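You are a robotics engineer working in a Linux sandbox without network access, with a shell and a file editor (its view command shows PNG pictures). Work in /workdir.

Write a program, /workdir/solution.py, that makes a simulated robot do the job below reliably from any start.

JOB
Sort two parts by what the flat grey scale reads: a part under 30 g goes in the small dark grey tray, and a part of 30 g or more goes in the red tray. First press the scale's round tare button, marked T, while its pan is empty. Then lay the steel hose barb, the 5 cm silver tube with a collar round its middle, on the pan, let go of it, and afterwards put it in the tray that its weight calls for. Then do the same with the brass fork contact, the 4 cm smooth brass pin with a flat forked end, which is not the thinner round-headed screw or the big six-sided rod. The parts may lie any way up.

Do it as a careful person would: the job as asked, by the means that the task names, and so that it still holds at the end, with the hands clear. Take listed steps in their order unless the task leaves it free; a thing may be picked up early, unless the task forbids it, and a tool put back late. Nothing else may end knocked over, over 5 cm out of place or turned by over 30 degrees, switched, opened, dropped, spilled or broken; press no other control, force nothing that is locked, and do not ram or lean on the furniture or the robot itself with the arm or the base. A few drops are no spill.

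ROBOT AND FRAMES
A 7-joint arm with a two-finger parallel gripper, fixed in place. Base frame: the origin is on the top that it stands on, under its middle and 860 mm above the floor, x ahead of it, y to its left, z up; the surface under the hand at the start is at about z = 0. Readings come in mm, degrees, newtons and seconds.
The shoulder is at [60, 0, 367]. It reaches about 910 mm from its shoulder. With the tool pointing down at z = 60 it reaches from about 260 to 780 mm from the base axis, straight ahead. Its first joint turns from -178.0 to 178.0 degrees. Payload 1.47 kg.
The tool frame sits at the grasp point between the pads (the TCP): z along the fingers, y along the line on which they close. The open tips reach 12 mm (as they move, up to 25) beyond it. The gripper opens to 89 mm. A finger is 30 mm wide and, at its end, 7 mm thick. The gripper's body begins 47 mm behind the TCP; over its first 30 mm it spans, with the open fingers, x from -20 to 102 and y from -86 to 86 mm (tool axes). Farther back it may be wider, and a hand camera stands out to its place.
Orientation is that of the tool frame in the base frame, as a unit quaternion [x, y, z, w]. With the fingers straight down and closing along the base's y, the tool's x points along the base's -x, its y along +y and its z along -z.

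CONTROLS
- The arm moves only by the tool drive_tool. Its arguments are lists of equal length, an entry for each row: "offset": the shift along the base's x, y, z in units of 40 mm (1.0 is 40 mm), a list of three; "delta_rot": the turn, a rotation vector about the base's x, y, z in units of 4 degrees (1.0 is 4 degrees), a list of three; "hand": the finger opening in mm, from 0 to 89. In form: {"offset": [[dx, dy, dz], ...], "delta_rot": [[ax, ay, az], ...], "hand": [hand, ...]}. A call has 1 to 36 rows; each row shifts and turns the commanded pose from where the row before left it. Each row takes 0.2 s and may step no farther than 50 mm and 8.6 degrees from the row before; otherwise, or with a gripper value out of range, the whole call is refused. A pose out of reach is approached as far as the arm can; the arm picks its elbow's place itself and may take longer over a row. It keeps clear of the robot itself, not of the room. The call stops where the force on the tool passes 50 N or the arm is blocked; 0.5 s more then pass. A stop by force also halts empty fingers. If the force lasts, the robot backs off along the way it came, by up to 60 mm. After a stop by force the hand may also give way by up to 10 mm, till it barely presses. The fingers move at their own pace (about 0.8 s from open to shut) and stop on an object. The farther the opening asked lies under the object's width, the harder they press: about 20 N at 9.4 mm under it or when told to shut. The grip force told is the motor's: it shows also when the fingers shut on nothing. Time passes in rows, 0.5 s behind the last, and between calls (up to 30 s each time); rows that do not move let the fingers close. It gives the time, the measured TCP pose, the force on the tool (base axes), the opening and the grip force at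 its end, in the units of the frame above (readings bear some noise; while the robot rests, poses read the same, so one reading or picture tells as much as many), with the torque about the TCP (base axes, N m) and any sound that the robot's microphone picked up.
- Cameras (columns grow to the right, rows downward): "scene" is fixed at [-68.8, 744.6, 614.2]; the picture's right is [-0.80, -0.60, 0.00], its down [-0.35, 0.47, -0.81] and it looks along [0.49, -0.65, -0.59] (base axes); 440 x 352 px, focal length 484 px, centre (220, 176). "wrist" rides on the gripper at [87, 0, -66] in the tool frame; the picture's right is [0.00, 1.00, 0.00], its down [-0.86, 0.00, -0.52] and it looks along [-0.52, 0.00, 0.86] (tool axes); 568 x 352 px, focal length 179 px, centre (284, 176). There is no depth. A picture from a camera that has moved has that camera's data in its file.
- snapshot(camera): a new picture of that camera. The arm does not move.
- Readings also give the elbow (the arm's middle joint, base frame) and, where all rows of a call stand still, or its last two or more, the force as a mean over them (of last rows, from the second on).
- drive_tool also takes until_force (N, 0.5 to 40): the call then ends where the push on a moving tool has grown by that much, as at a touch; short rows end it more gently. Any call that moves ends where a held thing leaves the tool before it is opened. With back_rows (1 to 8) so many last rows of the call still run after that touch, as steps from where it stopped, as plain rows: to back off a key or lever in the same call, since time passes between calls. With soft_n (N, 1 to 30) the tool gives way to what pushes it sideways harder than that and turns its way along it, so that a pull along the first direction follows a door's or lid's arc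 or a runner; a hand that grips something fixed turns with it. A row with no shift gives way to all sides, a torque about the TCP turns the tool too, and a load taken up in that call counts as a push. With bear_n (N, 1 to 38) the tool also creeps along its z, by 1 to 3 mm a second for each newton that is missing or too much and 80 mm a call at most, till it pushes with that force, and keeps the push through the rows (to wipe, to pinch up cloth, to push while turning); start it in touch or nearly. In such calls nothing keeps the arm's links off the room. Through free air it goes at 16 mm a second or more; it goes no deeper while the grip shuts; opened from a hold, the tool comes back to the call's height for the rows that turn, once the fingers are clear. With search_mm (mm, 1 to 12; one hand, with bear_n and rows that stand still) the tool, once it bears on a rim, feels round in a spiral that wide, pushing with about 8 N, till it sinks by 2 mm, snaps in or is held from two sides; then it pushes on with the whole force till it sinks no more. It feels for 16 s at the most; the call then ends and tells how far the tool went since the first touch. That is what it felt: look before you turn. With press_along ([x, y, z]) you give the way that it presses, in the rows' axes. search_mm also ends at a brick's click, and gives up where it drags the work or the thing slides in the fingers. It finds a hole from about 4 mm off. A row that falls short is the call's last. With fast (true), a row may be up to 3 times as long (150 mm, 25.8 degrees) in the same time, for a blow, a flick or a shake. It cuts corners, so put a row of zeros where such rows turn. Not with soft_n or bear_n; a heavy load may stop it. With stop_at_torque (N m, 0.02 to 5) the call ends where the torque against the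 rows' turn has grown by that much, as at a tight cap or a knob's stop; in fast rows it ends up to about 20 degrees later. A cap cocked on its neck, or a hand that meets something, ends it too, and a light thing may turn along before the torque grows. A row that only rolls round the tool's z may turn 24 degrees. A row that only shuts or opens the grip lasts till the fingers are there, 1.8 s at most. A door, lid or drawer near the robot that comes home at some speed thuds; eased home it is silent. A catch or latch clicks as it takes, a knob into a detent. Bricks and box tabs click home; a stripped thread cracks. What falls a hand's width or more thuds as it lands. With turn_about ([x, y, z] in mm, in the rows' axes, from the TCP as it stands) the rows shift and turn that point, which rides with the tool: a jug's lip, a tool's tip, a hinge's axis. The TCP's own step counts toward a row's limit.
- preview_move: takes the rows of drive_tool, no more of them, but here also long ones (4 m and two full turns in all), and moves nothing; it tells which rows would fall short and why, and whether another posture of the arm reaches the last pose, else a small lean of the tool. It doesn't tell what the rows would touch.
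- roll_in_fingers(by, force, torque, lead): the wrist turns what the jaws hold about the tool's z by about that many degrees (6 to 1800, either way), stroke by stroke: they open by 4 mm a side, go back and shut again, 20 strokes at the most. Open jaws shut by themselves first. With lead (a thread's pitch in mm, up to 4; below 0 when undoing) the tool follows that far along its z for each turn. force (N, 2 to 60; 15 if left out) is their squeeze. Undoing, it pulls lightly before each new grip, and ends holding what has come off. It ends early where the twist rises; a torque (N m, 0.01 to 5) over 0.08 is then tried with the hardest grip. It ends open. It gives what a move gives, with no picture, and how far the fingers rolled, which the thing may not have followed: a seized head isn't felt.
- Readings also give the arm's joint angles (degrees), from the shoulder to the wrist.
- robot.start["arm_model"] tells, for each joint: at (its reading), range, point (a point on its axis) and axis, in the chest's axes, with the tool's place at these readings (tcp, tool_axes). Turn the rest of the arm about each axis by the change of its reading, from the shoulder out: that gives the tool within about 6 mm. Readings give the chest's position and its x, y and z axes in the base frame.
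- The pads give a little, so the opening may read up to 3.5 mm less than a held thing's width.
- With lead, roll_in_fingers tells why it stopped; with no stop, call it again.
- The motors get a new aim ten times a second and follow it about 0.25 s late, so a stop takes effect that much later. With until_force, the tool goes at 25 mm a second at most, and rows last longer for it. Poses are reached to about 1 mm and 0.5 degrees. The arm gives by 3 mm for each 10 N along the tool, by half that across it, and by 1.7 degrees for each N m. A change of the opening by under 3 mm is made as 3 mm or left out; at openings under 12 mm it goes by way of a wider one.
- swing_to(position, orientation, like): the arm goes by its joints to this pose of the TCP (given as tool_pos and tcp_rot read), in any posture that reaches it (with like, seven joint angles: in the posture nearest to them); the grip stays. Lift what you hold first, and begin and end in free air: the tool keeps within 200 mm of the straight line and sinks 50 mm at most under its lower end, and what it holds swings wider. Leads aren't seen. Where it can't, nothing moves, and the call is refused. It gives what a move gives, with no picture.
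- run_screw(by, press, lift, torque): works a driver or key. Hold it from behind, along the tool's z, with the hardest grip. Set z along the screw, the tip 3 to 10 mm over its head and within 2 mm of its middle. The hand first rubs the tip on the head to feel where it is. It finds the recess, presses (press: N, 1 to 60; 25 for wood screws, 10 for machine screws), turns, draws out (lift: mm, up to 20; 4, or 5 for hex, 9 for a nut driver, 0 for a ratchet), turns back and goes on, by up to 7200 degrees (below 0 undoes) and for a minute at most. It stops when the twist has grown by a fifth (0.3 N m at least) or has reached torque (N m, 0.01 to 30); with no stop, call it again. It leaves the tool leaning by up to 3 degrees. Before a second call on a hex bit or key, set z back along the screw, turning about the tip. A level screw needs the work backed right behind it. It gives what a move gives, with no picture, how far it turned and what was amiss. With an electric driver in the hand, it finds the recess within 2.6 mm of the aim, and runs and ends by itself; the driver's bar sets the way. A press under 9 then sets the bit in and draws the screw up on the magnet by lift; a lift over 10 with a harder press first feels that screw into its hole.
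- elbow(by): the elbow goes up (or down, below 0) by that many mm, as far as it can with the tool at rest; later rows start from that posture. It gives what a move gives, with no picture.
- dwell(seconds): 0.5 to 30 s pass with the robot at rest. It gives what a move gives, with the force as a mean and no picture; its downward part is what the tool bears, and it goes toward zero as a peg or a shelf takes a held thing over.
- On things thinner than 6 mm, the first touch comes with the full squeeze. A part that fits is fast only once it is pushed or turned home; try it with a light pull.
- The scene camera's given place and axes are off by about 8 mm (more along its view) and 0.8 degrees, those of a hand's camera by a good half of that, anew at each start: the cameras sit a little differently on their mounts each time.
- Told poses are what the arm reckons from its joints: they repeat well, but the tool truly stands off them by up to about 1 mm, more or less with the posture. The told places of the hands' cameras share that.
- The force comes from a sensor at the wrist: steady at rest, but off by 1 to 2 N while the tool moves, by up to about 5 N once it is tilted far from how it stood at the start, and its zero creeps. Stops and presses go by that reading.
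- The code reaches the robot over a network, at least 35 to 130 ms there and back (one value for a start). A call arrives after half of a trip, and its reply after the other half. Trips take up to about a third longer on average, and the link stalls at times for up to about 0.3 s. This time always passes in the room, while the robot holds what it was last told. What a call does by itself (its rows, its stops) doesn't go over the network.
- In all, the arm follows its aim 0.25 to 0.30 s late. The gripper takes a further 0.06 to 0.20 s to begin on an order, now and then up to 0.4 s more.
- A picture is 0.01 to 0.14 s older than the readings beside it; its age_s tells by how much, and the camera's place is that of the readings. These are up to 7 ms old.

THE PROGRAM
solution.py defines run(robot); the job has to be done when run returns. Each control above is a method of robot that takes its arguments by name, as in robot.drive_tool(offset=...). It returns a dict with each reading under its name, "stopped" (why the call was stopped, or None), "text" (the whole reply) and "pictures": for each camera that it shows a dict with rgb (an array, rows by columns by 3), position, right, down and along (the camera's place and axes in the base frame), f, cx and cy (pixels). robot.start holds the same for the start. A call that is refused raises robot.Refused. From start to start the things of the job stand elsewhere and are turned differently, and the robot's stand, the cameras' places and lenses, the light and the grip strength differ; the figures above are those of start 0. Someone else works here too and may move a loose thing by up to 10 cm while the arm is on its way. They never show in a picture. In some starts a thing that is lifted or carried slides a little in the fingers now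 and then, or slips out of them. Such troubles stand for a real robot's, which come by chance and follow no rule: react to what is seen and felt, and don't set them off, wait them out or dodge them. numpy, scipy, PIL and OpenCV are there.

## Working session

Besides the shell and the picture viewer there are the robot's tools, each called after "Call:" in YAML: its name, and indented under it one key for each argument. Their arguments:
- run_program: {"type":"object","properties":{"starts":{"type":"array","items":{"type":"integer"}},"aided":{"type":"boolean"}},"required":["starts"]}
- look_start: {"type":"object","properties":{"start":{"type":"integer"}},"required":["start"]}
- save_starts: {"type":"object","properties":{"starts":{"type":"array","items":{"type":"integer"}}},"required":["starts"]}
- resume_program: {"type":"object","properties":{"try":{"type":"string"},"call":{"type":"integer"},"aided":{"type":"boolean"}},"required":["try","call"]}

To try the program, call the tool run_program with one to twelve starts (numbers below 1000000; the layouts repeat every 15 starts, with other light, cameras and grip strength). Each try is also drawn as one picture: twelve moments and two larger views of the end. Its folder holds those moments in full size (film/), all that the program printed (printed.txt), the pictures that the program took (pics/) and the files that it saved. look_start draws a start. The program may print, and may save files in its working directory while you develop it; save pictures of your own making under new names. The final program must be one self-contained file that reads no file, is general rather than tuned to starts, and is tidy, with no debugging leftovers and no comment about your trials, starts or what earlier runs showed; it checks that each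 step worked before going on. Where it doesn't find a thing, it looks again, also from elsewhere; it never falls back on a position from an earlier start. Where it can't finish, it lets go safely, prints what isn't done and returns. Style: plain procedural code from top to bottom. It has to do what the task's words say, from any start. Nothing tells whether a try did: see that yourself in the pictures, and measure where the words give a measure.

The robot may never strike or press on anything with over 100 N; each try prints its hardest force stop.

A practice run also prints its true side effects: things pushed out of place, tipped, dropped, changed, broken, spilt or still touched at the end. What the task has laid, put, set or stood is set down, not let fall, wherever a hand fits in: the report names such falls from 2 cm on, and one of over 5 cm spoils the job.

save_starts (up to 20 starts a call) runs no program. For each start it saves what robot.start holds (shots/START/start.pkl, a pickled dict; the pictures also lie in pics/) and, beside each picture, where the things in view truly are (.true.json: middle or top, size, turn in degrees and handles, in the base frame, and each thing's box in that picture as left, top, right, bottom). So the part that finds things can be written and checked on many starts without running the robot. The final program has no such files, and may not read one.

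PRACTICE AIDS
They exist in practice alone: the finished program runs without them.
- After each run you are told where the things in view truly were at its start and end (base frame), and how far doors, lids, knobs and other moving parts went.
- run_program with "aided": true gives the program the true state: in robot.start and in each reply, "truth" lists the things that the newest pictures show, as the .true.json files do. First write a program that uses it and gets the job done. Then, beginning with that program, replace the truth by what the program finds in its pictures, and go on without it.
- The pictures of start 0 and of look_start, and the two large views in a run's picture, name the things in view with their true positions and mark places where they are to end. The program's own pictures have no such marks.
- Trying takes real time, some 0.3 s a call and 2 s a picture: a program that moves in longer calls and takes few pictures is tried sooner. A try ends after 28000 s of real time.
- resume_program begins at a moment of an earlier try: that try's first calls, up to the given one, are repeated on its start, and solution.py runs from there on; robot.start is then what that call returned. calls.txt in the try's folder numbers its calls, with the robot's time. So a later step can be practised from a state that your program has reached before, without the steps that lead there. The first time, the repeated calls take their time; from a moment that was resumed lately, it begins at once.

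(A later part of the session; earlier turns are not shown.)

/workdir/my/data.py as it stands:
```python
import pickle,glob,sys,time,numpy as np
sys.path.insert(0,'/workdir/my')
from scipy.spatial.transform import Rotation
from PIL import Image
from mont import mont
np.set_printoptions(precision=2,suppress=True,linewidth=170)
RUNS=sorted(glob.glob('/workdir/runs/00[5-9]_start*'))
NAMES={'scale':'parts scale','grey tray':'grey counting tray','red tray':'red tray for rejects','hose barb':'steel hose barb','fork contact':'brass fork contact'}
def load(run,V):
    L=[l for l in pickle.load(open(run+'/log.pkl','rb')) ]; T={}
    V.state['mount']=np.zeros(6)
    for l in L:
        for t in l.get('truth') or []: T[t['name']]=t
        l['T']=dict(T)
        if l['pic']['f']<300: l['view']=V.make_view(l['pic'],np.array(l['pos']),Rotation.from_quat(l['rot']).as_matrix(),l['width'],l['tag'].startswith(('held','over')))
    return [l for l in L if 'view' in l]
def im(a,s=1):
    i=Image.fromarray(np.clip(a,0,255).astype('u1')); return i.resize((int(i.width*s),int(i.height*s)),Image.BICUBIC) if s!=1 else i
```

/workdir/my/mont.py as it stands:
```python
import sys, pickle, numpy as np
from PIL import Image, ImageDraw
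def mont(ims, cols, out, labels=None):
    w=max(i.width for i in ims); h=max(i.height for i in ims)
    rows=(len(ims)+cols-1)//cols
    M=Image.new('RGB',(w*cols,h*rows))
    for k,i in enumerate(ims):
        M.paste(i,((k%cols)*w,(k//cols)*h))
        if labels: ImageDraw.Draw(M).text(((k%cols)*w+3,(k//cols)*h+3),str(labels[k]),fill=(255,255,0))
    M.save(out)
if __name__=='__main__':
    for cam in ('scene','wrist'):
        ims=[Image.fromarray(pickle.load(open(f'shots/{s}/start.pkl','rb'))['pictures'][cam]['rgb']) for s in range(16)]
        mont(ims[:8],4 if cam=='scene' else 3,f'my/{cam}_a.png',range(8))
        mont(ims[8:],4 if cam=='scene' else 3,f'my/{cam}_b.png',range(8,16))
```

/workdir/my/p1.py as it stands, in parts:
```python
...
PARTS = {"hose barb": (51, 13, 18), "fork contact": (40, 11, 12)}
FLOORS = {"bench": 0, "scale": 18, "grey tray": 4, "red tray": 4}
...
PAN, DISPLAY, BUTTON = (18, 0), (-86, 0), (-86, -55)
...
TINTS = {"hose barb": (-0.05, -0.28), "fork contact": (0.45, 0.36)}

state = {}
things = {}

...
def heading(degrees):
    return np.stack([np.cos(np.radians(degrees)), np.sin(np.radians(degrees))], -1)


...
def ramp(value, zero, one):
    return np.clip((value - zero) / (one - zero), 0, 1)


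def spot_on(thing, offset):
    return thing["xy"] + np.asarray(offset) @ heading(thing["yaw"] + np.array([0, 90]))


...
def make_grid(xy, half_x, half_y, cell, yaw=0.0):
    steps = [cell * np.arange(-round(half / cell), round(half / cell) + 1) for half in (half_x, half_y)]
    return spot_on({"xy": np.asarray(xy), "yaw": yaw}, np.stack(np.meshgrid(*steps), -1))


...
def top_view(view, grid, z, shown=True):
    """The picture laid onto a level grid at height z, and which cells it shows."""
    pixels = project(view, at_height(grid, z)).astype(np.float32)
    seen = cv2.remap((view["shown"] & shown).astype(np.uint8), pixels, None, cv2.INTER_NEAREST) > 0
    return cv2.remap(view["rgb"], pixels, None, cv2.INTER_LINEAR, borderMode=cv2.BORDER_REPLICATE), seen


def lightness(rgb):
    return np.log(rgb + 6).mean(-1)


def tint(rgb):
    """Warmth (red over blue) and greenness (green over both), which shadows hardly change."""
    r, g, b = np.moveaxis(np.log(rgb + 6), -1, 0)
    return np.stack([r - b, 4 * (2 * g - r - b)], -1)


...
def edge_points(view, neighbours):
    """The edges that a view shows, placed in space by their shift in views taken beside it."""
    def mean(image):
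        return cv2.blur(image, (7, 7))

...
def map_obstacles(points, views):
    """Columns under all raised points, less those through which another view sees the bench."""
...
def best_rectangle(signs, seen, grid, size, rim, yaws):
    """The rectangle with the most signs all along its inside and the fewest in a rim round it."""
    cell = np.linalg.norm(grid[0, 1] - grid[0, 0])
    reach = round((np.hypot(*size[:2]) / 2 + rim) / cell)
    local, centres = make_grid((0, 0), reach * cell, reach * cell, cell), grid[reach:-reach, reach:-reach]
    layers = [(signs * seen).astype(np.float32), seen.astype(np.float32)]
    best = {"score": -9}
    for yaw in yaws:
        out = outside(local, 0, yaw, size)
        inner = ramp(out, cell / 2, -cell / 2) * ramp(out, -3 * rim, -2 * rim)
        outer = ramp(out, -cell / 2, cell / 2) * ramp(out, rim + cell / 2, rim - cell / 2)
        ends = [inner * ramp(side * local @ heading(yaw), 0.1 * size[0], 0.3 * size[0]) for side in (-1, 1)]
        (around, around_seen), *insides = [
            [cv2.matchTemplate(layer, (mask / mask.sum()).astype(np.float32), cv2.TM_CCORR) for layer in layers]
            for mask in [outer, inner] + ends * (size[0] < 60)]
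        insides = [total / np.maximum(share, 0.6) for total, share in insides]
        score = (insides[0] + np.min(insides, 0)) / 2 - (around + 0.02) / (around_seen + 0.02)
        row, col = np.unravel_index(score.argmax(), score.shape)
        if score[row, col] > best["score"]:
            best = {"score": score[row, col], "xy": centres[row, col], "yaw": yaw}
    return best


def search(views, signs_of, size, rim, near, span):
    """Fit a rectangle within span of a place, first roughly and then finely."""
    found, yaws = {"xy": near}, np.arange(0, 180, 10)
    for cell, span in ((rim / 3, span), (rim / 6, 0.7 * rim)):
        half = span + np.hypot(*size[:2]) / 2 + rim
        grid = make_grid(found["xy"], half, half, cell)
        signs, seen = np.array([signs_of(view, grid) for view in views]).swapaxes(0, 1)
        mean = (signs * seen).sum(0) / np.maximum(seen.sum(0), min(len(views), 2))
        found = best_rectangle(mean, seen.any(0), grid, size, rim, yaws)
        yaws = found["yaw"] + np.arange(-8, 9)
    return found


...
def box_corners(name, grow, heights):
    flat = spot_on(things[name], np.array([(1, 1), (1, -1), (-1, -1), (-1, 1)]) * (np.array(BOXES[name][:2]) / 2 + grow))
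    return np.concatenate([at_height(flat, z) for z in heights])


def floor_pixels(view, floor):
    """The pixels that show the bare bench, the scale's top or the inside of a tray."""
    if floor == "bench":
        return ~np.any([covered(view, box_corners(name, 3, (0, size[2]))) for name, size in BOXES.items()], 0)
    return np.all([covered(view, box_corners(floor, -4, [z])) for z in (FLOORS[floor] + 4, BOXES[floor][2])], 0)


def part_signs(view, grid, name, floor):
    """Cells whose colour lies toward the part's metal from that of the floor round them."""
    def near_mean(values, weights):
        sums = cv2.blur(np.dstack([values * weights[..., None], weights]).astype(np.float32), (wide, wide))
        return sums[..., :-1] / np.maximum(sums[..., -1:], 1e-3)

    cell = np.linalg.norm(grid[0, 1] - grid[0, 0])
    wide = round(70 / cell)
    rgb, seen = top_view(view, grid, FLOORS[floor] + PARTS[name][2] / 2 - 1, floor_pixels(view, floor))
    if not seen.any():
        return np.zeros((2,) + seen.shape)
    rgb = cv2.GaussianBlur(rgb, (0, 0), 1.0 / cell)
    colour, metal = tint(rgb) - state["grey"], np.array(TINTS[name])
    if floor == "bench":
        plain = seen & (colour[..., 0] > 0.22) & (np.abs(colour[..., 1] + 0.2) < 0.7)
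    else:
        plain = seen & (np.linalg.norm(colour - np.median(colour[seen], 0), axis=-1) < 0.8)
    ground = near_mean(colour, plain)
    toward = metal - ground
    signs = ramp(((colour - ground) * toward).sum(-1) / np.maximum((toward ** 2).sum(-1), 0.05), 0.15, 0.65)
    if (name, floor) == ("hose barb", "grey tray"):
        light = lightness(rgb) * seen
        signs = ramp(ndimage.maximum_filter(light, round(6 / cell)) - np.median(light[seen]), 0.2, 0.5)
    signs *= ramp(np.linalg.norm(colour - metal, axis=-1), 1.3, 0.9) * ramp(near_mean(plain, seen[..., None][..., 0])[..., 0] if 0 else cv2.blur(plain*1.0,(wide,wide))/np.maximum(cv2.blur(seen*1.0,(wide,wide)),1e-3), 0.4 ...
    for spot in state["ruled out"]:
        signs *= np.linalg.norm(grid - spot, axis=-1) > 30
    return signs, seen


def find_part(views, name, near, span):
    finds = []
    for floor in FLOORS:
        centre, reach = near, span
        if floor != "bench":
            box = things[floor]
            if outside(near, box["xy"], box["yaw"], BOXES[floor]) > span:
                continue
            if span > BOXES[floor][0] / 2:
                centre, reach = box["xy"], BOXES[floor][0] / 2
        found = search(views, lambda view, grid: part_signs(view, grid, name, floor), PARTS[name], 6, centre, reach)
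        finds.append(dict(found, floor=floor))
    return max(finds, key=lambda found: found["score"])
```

View /workdir/my/v.png

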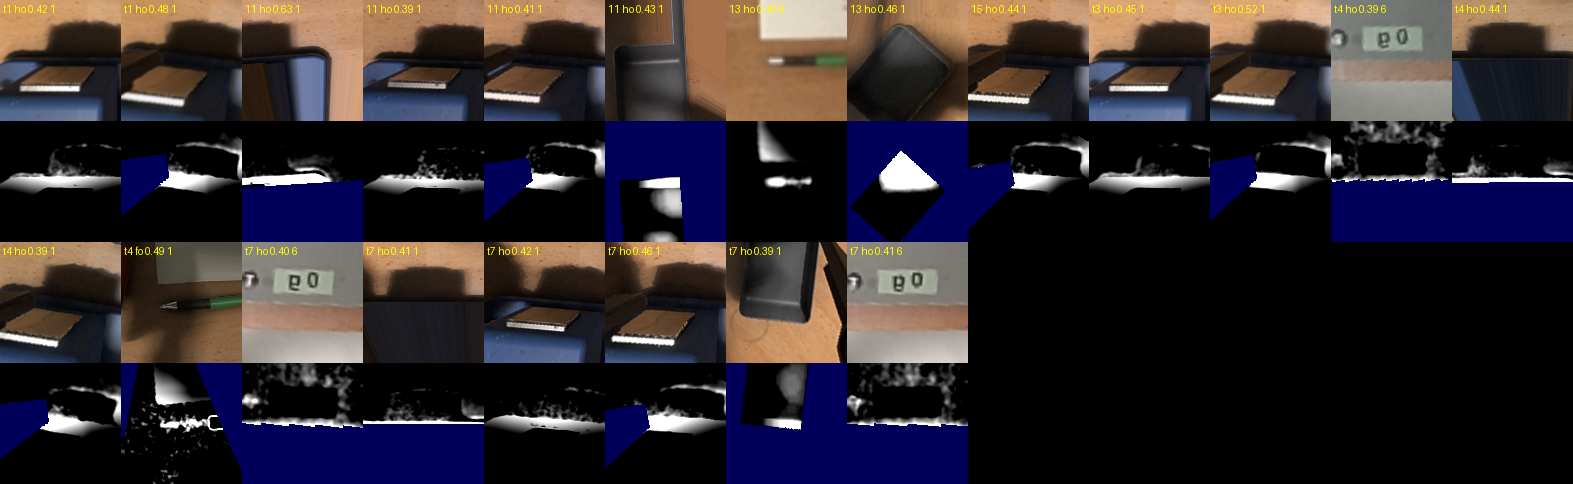

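```bash
cd /workdir/my; python3 - <<'E'
s=open('p1.py').read()
a=s.index('def part_signs'); b=s.index('def find_part')
s=s[:a]+'''def part_signs(view, grid, name, floor):
    """Cells whose colour lies toward the part's metal from that of the floor round them."""
    def around(values):
        return cv2.blur(values.astype(np.float32), (round(70 / cell),) * 2) + 1e-4

    cell = np.linalg.norm(grid[0, 1] - grid[0, 0])
    rgb, seen = top_view(view, grid, FLOORS[floor] + PARTS[name][2] / 2 - 1, floor_pixels(view, floor))
    if not seen.any():
        return np.zeros((2,) + seen.shape)
    rgb = cv2.GaussianBlur(rgb, (0, 0), 1.0 / cell)
    colour, light = tint(rgb) - state["grey"], lightness(rgb) - state["light"]
    if floor == "bench":
        plain = seen & (colour[..., 0] > 0.22) & (np.abs(colour[..., 1] + 0.2) < 0.7)
    else:
        plain = seen & (np.linalg.norm(colour - np.median(colour[seen], 0), axis=-1) < 0.8)
    ground = around(colour * plain[..., None]) / around(plain)[..., None]
    toward = TINTS[name] - ground
    signs = ramp(((colour - ground) * toward).sum(-1) / np.maximum((toward ** 2).sum(-1), 0.05), 0.15, 0.65)
    if (name, floor) == ("hose barb", "grey tray"):
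        shade = (50 * np.where(seen, light, np.median(light[seen])) + 180).clip(0, 255).astype(np.uint8)
        shine = ndimage.maximum_filter(shade, round(6 / cell)) / 50 - cv2.medianBlur(shade, 2 * round(18 / cell) + 1) / 50
        signs = ramp(shine, 0.2, 0.5)
    foreign = np.linalg.norm(colour - TINTS[name], axis=-1)
    if floor == "bench":
        signs *= ~ndimage.maximum_filter(seen & ~plain & (foreign > 1.5), round(10 / cell)) * ramp(light, -1.5, -1.1)
    signs *= ramp(foreign, 1.3, 0.9) * ramp(around(plain) / around(seen), 0.4, 0.65)
    for spot in state["ruled out"]:
        signs *= np.linalg.norm(grid - spot, axis=-1) > 30
    return signs, seen


'''+s[b:]
s=s.replace("box_corners(floor, -4, [z])","box_corners(floor, -8 if floor == \"scale\" else -4, [z])").replace("np.maximum(share, 0.6)","np.maximum(share, 0.75)")
open('p1.py','w').write(s)
E
sed -i "s/^    V.state\['grey'\]=np.median(\[np.*$//" t9.py; python3 t9.py | sed 's/sc [^|]*|//g; s/re [^|]*|//g'
```

```text
/005_start1 [0. 0.]    gr 0.68 d2 y0|  ho 0.45 d3 y0(0.28)| fo 0.63 d3 y1(0.20)| 4.7s
      ho 0.79 d1 y0(0.17)| ho 0.80 d1 y0(0.17)| ho 0.76 d1 y2(0.37g)| ho 0.75 d3 y0(0.19)| fo 0.74 d1 y0(0.15)| fo 0.66 d0 y-1(0.27)| fo 0.67 d0 y0(0.32)| fo 0.60 d0 y1(0.29)|   gr 0.80 d0 y1| gr 0.81 d0 y0|
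006_start11 [0. 0.]    gr 0.81 d3 y-1|  ho 0.57 d3 y0(0.35)| fo 0.66 d3 y1(0.22)| 4.5s
      ho 0.77 d1 y0(0.52)| ho 0.76 d1 y0(0.21g)| ho 0.72 d0 y2(0.14)| ho 0.71 d3 y0(0.43g)| fo 0.77 d1 y0(0.15)| fo 0.76 d1 y0(0.25)| fo 0.79 d1 y0(0.31)| fo 0.76 d1 y-1(0.24)|   gr 0.85 d2 y-1| gr 0.83 d1 y-1|
006_start13 [0. 0.]    gr 0.67 d2 y1|  ho 0.56 d4 y-2(0.38)| fo 0.60 d2 y3(0.22)| 4.7s
      ho 0.79 d1 y1(0.19)| ho 0.79 d1 y0(0.15)| ho 0.71 d1 y2(0.43g)| ho 0.75 d2 y-84(0.16)| fo 0.61 d1 y5(0.13)| fo 0.66 d1 y-1(0.19)| fo 0.66 d3 y0(0.20)| fo 0.75 d1 y0(0.26)|   gr 0.68 d2 y1| gr 0.64 d2 y1|
006_start15 [0. 0.]    gr 0.65 d4 y0|  ho 0.60 d4 y0(0.31)| fo 0.67 d1 y0(0.24)| 4.4s
      ho 0.80 d2 y0(0.11)| ho 0.79 d1 y0(0.16)| ho 0.73 d2 y2(0.21)| ho 0.72 d4 y0(0.17)| fo 0.78 d1 y-1(0.18)| fo 0.76 d1 y0(0.28)| fo 0.76 d1 y0(0.21)| fo 0.75 d1 y-3(0.25)|   gr 0.62 d2 y0| gr 0.77 d2 y0|
/006_start3 [0. 0.]    gr 0.76 d0 y1|  ho 0.30 d332 y5(0.30)| fo 0.67 d0 y3(0.24)| 4.4s
      ho 0.78 d2 y0(0.16)| ho 0.79 d1 y0(0.17)| ho 0.73 d1 y3(0.20)| ho 0.73 d4 y0(0.20r)| fo 0.69 d1 y3(0.15)| fo 0.71 d1 y0(0.30)| fo 0.76 d0 y0(0.35)| fo 0.70 d1 y-3(0.29)|   gr 0.84 d2 y1| gr 0.84 d2 y1|
/006_start4 [0. 0.]    gr 0.66 d2 y1|  ho 0.53 d2 y0(0.32)| fo 0.61 d3 y6(0.24)| 4.2s
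      ho 0.79 d1 y0(0.14)| ho 0.77 d1 y0(0.15)| ho 0.76 d1 y2(0.19)| ho 0.72 d3 y0(0.18)| fo 0.74 d1 y0(0.18)| fo 0.68 d1 y0(0.25)| fo 0.74 d0 y0(0.22)| fo 0.64 d2 y1(0.17)|   gr 0.66 d1 y1| gr 0.78 d1 y0|
/006_start7 [0. 0.]    gr 0.66 d6 y0|  ho 0.70 d4 y-2(0.32)| fo 0.69 d3 y1(0.19)| 4.3s
      ho 0.78 d3 y1(0.13)| ho 0.80 d3 y0(0.17)| ho 0.74 d2 y4(0.22)| ho 0.71 d2 y0(0.34g)| fo 0.79 d3 y0(0.16)| fo 0.79 d3 y1(0.26)| fo 0.81 d2 y0(0.29)| fo 0.77 d2 y0(0.28)|   gr 0.65 d2 y0| gr 0.65 d3 y0|
/008_start7 [0. 0.]    gr 0.67 d6 y0|  ho 0.70 d3 y-2(0.30)| fo 0.68 d3 y1(0.19)| 4.5s
     ho 0.81 d2 y0s(0.13s)| ho 0.79 d2 y2s(0.01s)| ho 0.80 d2 y2s(0.04s)| ho 0.81 d1 y3s(0.15s)| ho 0.81 d2 y2s(0.15s)| gr 0.55 d4 y0| ho 0.67 d4 y-2g(0.30)| ho 0.66 d5 y-2g(0.22)|  fo 0.83 d2 y0s(0.09)| fo 0.79 d2 y0s(0.11)| fo 0.76 d2 y0s(0.13)| fo 0.70 d2 y1s(0.09)| fo 0.83 d2 y1s(0.06)|  fo 0.75 d3 y2r(0.27)| fo 0.69 d3 y2r(0.29)|
009_start12 [0. 0.]    gr 0.59 d3 y0|  ho 0.48 d3 y-2(0.28)| fo 0.60 d2 y5(0.19)| 3.9s
   
009_start16 [0. 0.]    gr 0.54 d3 y0|  ho 0.45 d3 y0(0.32)| fo 0.69 d3 y1(0.20)| 3.9s
   
/009_start9 [0. 0.]    gr 0.54 d3 y0|  ho 0.46 d1 y-2(0.29)| fo 0.66 d2 y1(0.25)| 3.7s
   
```

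```bash
cd /workdir/my; cat > t12.py <<'E'
from data import *
import p1 as V,cv2
G={};ims=[]
def strip(run,l):
    c=np.array(l['T']['parts scale']['centre'][:2])+V.heading(-45)*-86
    rgb,seen=V.top_view(l['view'],V.make_grid(c,28,10.5,0.125,-135),18); g=rgb[::-1].mean(-1)
    return np.clip((np.percentile(g,80)-g)/(np.percentile(g,80)-np.percentile(g,3)),0,1)
for run,lab in(('009_start9',[41,43,17,15,48,42,27,21,52,50,50,49,67,58]),):
  L=load('/workdir/runs/'+run,V); V.state.update(pickle.load(open('/workdir/runs/'+run+'/st.pkl','rb'))[0])
  for l,n in zip([l for l in L if l['tag']=='digit'],lab):
    ink=strip(run,l); ims.append(im(255*ink,0.5))
    k,lb,st,_=cv2.connectedComponentsWithStats((ink>0.5).astype('u1')); st=st[1:][np.argsort(st[1:,0])]
    print(n,[(s[0]/8-28,s[1]/8-10.5,s[2]/8,s[3]/8) for s in st.tolist()] if n in(41,50,43,67) else '',end='')
    gx,gy=st[-1][:2]
    for i,ch in enumerate(str(n)+'g'):
        x=gx-8*(31.2-12.2*i) if ch!='g' else gx-8*0.8
        M=np.float32([[1,0,-x],[0,1,-(gy-8*4.0)]])
        G.setdefault(ch,[]).append(cv2.warpAffine(ink,M,(98,168)))
L=load('/workdir/runs/008_start7',V); V.state.update(pickle.load(open('/workdir/runs/008_start7/st.pkl','rb'))[0])
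for l in L:
    if l['tag'] in('empty','digit'):
        ink=strip(run,l); ims.append(im(255*ink,0.5))
        if l['tag']=='empty':
            k,lb,st,_=cv2.connectedComponentsWithStats((ink>0.5).astype('u1')); st=st[1:][np.argsort(st[1:,0])]; print('zero',[(s[0]/8-28,s[1]/8-10.5,s[2]/8,s[3]/8) for s in st.tolist()])
mont([im(255*np.mean(G[c],0)) for c in sorted(G)]+ims[:3]+ims[14:],7,'v.png')
rows=[cv2.resize(np.mean(G[c],0)[:128],(10,13),interpolation=cv2.INTER_AREA) for c in sorted(G)[:10]]
print()
for r in range(13): print('"'+' '.join(''.join('.+#'[int(np.clip(round(v*2),0,2))] for v in t[r]) for t in rows)+'",')
E
sleep 100; python3 t12.py
```

```text
41 [(-20.625, -9.125, 11.75, 14.875), (-7.5, -9.125, 10.375, 14.875), (10.25, -5.75, 11.0, 16.125)]43 [(-20.5, -8.875, 11.625, 14.875), (-8.25, -9.125, 10.75, 15.25), (10.25, -5.75, 10.875, 16.125)]17 15 48 42 27 21 52 50 [(-19.875, -8.875, 10.75, 14.875), (-7.625, -9.125, 10.25, 15.125), (10.375, -5.625, 10.875, 16.0)]50 [(-20.125, -8.875, 10.625, 15.125), (-8.125, -9.125, 10.25, 15.375), (10.125, -5.5, 10.875, 16.0)]49 67 [(-20.0, -9.0, 10.5, 15.25), (-7.875, -8.75, 10.125, 15.0), (10.25, -5.625, 10.875, 16.125)]58 zero [(-15.875, -10.5, 10.375, 14.5), (2.5, -7.625, 10.875, 15.75)]

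"...++++... ....++.... ...++++... ...+++.... ......++.. ..+++++++. ....+++... .++++++++. ...++++... ...++++...",
"..#####+.. ..+###+... ..######.. .+#####+.. .....###+. .+######+. ..+#####.. +########. .+######.. .+#####+..",
".+##++##+. .+####+... .###++##+. .###++##+. ....+###.. .+#++++++. .+##++##+. .++++++##. .##+++##+. .###++##+.",
".##+..+#+. .#+.##+... .##+..+##. +##...+##. ...+#+##+. .+#+...... .+#+...+.. ......##+. .##+..+##. +##...+##.",
".##...+##. ....##+... ......+##. ......+#+. ...##.##+. .##+.++... .##+...... .....+#+.. .##+..+##. +##...+##.",
"+##...+##. ....##+... ......##+. ....++##.. ..+#+.##+. .#######+. .##++##+.. .....##... .+##++##+. +##+..+##.",
"+##...+##. ....##+... ....+###.. ...+###... .+#+..##+. .###++###. .#######+. ....+#+... ..+####+.. .###++###.",
"+##...+##. ....##+... ...+###... ...+++##+. .##...##+. .++...+##+ .##+..+##. ...+##.... .+#+.+##+. .+####+##.",
".##...+##. ....##+... ..+##+.... ......+##. +#++++##++ .......##+ .##+...##+ ...+#+.... +##...+##. ...++.+##.",
".##+..+##. ....##+... .+##+..... +++...+##. +######### .++....##+ .##+...##+ ...##+.... +##...+##. ..+...+#+.",
".+##..##+. ....##+... .###+++++. +##+..+##. .+++++##++ .##+..+##. .+##..+##. ..+##..... +##+..+##. .##+.+##+.",
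"..#####+.. .########+ +########. .+######+. ......##+. .+######+. ..######+. ..+##..... .+######+. .+#####+..",
"...++++... .+++++++++ .++++++++. ..+###++.. ......++.. ..++##++.. ...+###+.. ..+++..... ..+###++.. ..++#++...",
```

View /workdir/my/v.png

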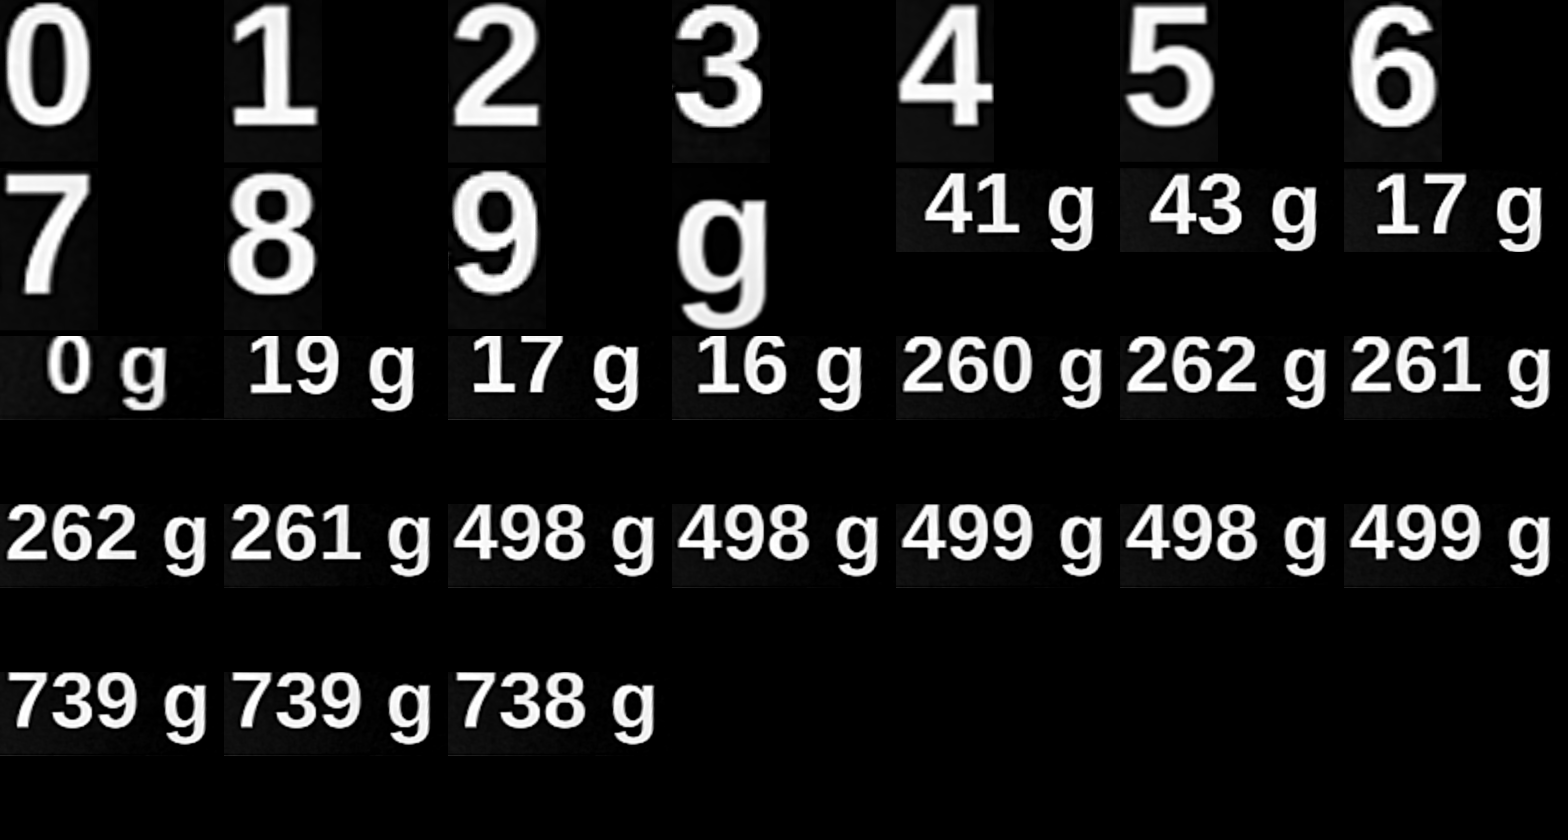

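```bash
cd /workdir/my; cat >> t12.py <<'E'
rows=[cv2.resize(np.mean(G[c],0)[:128],(10,13),interpolation=cv2.INTER_AREA) for c in sorted(G)]
txt='# The display\'s type: the digits and the unit, drawn in cells of 1.22 mm.\nGLYPHS = """\n'+'\n'.join(' '.join(''.join('.+#'[int(np.clip(round(v*2),0,2))] for v in t[r]) for t in rows) for r in range(13))+'\n"""\n'
s=open('p1.py').read()
if 'GLYPHS' not in s: open('p1.py','w').write(s.replace('\nstate = {}',txt+'\nstate = {}'))
E
python3 t12.py >/dev/null; python3 - <<'E'
s=open('p1.py').read()
s=s.replace('''    signs *= ramp(foreign, 1.3, 0.9) * ramp(around(plain) / around(seen), 0.4, 0.65)
''','''    signs *= ramp(foreign, 1.3, 0.9)
''').replace('''> 30
    return signs, seen
''','''> 30
    return signs, seen * ramp(around(plain) / around(seen), 0.35, 0.6)
''').replace("best_rectangle(mean, seen.any(0),","best_rectangle(mean, seen.max(0),")
s+='''

def read_display(view):
    """The whole grams that the display shows, or None where it can't be made out."""
    scale = things["scale"]
    rgb, seen = top_view(view, make_grid(spot_on(scale, DISPLAY), 34, 15, 0.61, scale["yaw"] - 90), FLOORS["scale"])
    light = lightness(rgb[::-1])
    ink = cv2.morphologyEx(light, cv2.MORPH_BLACKHAT, np.ones((13, 13)))
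    *digits, unit = np.array([[[".+#".index(mark) for mark in word] for word in line.split()]
                              for line in GLYPHS.strip().splitlines()], np.float32).swapaxes(0, 1)
    scores = []
    for grams in range(100):
        text = np.hstack([digits[grams // 10] * (grams >= 10), digits[grams % 10], np.zeros_like(unit)[:, :5], unit])
        text = cv2.GaussianBlur(cv2.resize(text, None, fx=2, fy=2), (0, 0), 0.8)
        scores.append(cv2.matchTemplate(ink, text, cv2.TM_CCOEFF_NORMED).max())
    second, best = np.sort(scores)[-2:]
    state["dbg"] = (int(np.argmax(scores)), round(float(best), 2), round(float(best - second), 3))
    return int(np.argmax(scores)) if seen.mean() > 0.95 and best > 0.8 else None
'''
open('p1.py','w').write(s)
E
cat > t13.py <<'E'
from data import *
import p1 as V
for run in RUNS:
    L=load(run,V)
    a,b=pickle.load(open(run+'/st.pkl','rb')); V.state.update(a); V.things.update(b); V.state['ruled out']=[]
    o=[]
    for l in L:
        if l['tag'] in('scale','empty','digit') or l['tag'].endswith(' pan'):
            r=V.read_display(l['view']); o.append('%s:%s%s'%(l['tag'][:2],'' if r is not None else 'X',V.state['dbg']))
        if l['tag'].startswith('brass') and not l['tag'].endswith(('pan','tray')):
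            o.append('pen %.2f'%V.find_part([l['view']],'hose barb',np.array(l['T']['pen']['centre'][:2]),80)['score'])
    print(run[-8:],*o)
E
python3 t9.py | sed 's/sc [^|]*|//g; s/re [^|]*|//g; s/gr [^|]*|//g; s/ d[0-4] y-\?[0-4]//g' ; python3 t13.py
```

```text
/005_start1 [0. 0.]      ho 0.66(0.46)| fo 0.63(0.38)| 4.5s
      ho 0.79(0.17)| ho 0.80(0.19)| ho 0.76(0.37g)| ho 0.75(0.22)| fo 0.74(0.22)| fo 0.66(0.33)| fo 0.67(0.38)| fo 0.60(0.35)|    
006_start11 [0. 0.]      ho 0.66(0.48)| fo 0.66(0.25)| 4.3s
      ho 0.77(0.52)| ho 0.76(0.21g)| ho 0.72(0.18)| ho 0.71(0.43g)| fo 0.77(0.21)| fo 0.76(0.30)| fo 0.79(0.26)| fo 0.76(0.29)|    
006_start13 [0. 0.]      ho 0.72(0.47)| fo 0.60(0.37)| 4.2s
      ho 0.79(0.19)| ho 0.79(0.17)| ho 0.71(0.43g)| ho 0.75 d2 y-84(0.19)| fo 0.61 d1 y5(0.16)| fo 0.66(0.22)| fo 0.66(0.24)| fo 0.75(0.28)|    
006_start15 [0. 0.]      ho 0.67(0.46)| fo 0.67(0.37)| 4.2s
      ho 0.80(0.11)| ho 0.79(0.18)| ho 0.73(0.25)| ho 0.72(0.21)| fo 0.78(0.23)| fo 0.76(0.35)| fo 0.76(0.23)| fo 0.75(0.34)|    
/006_start3 [0. 0.]      ho 0.62(0.41)| fo 0.67(0.40)| 4.1s
      ho 0.78(0.16)| ho 0.79(0.18)| ho 0.73(0.21)| ho 0.73(0.20r)| fo 0.69(0.19)| fo 0.71(0.37)| fo 0.76(0.40)| fo 0.70(0.33)|    
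/006_start4 [0. 0.]      ho 0.65(0.47)| fo 0.61 d3 y6(0.32)| 4.2s
      ho 0.79(0.14)| ho 0.77(0.16)| ho 0.76(0.23)| ho 0.72(0.21)| fo 0.74(0.19)| fo 0.68(0.27)| fo 0.74(0.27)| fo 0.64(0.20)|    
/006_start7 [0. 0.]      ho 0.70(0.35)| fo 0.69(0.39)| 4.5s
      ho 0.78(0.13)| ho 0.80(0.22)| ho 0.74(0.27)| ho 0.71(0.34g)| fo 0.79(0.20)| fo 0.79(0.30)| fo 0.81(0.39)| fo 0.77(0.31)|    
/008_start7 [0. 0.]      ho 0.70(0.35)| fo 0.68(0.39)| 4.4s
     ho 0.81s(0.13s)| ho 0.79s(0.01s)| ho 0.80s(0.04s)| ho 0.81s(0.15s)| ho 0.81s(0.15s)|  ho 0.67g(0.34)| ho 0.66 d5 y-2g(0.28)|  fo 0.83s(0.09)| fo 0.79s(0.11)| fo 0.76s(0.13)| fo 0.70s(0.09)| fo 0.83s(0.06)|  fo 0.75r(0.34)| fo 0.69r(0.36)|
009_start12 [0. 0.]      ho 0.66(0.34)| fo 0.60 d2 y5(0.45)| 3.6s
   
009_start16 [0. 0.]      ho 0.68(0.33)| fo 0.69(0.38)| 3.7s
   
/009_start9 [0. 0.]      ho 0.66(0.39)| fo 0.66(0.43)| 3.6s
   
5_start1 sc:(0, 0.95, 0.06) sc:(0, 0.93, 0.06) pen 0.37 pen 0.35 pen 0.18 pen 0.29
_start11 sc:(0, 0.95, 0.06) sc:(0, 0.92, 0.058) pen 0.22 pen 0.39 pen 0.21 pen 0.27
_start13 sc:(0, 0.95, 0.062) sc:(0, 0.92, 0.058) pen 0.48 pen 0.41 pen 0.21 pen 0.26
_start15 sc:(0, 0.94, 0.063) sc:(0, 0.93, 0.058) pen 0.55 pen 0.31 pen 0.18 pen 0.27
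6_start3 sc:(0, 0.94, 0.057) sc:(0, 0.92, 0.057) pen 0.49 pen 0.36 pen 0.17 pen 0.27
6_start4 sc:(0, 0.94, 0.057) sc:(0, 0.93, 0.058) pen 0.18 pen 0.33 pen 0.20 pen 0.26
6_start7 sc:(0, 0.92, 0.055) sc:(0, 0.92, 0.056) pen 0.37 pen 0.30 pen 0.18 pen 0.24
8_start7 em:(0, 0.93, 0.056) di:(19, 0.89, 0.047) di:(17, 0.91, 0.118) di:(16, 0.9, 0.042) di:X(60, 0.65, 0.024) di:X(62, 0.64, 0.019) di:X(61, 0.65, 0.032) di:X(62, 0.65, 0.018) di:X(61, 0.64, 0.032) di:X(98, 0.61, 0.005) di:X(98, 0.61, 0.005) di:X(99, 0.61, 0.004) di:X(98, 0.61, 0.005) di:X(99, 0.61, 0.004) di:X(39, 0.64, 0.018) di:X(39, 0.64, 0.016) di:X(38, 0.64, 0.017) ov:X(0, 0.9, 0.057) st:(24, 0.88, 0.094) st:X(16, 0.36, 0.007) st:X(94, 0.41, 0.009) st:X(24, 0.65, 0.093) st:(24, 0.89, 0.088) ov:X(0, 0.91, 0.059) br:(36, 0.87, 0.035) br:X(41, 0.35, 0.004) br:X(67, 0.44, 0.019) br:X(36, 0.66, 0.011) br:(36, 0.88, 0.035)
_start12
_start16
9_start9 di:(41, 0.89, 0.136) di:(43, 0.88, 0.044) di:(17, 0.9, 0.113) di:(15, 0.89, 0.047) di:(48, 0.89, 0.036) di:(42, 0.89, 0.074) di:(27, 0.88, 0.092) di:(21, 0.88, 0.09) di:(52, 0.88, 0.045) di:(50, 0.88, 0.04) di:(50, 0.89, 0.042) di:(49, 0.89, 0.059) di:(67, 0.89, 0.043) di:(58, 0.88, 0.04)
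```

```bash
cd /workdir/my; cat > t14.py <<'E'
from data import *
import p1 as V,cv2
ims=[]
for run in RUNS[-3:]:
    L=load(run,V)
    a,b=pickle.load(open(run+'/st.pkl','rb')); V.state.update(a); V.things.update(b)
    S=[l['view'] for l in L if l['tag'] in('survey','side')]; t0=time.time()
    P=np.concatenate([V.edge_points(S[i],S[i+1:i+3]) for i in range(0,12,3)]); t1=time.time()
    tree=V.map_obstacles(P,S[::3]); print(len(P),tree.n,t1-t0,time.time()-t1)
    g=V.make_grid((450,250),450,450,1.6); sh=[V.top_view(v,g,0) for v in S[::3]]
    base=np.nanmedian(np.array([np.where(s[...,None],r,np.nan) for r,s in sh]),0); I=np.ascontiguousarray(np.nan_to_num(base).astype('u1'))
    for x,y,z in tree.data[np.argsort(tree.data[:,2])]:
        c=cv2.applyColorMap(np.uint8([[min(255,z*0.8)]]),cv2.COLORMAP_JET)[0,0][::-1].tolist()
        cv2.circle(I,(int(x/1.6),int((y+200)/1.6)),2,c,-1)
    ims.append(im(I))
mont(ims,3,'v.png')
E
python3 t14.py 2>/dev/null
```

```text
29364 17316 2.5598347187042236 0.05720162391662598
31230 20005 2.477919340133667 0.05741310119628906
31786 17895 2.4451470375061035 0.05996108055114746
```

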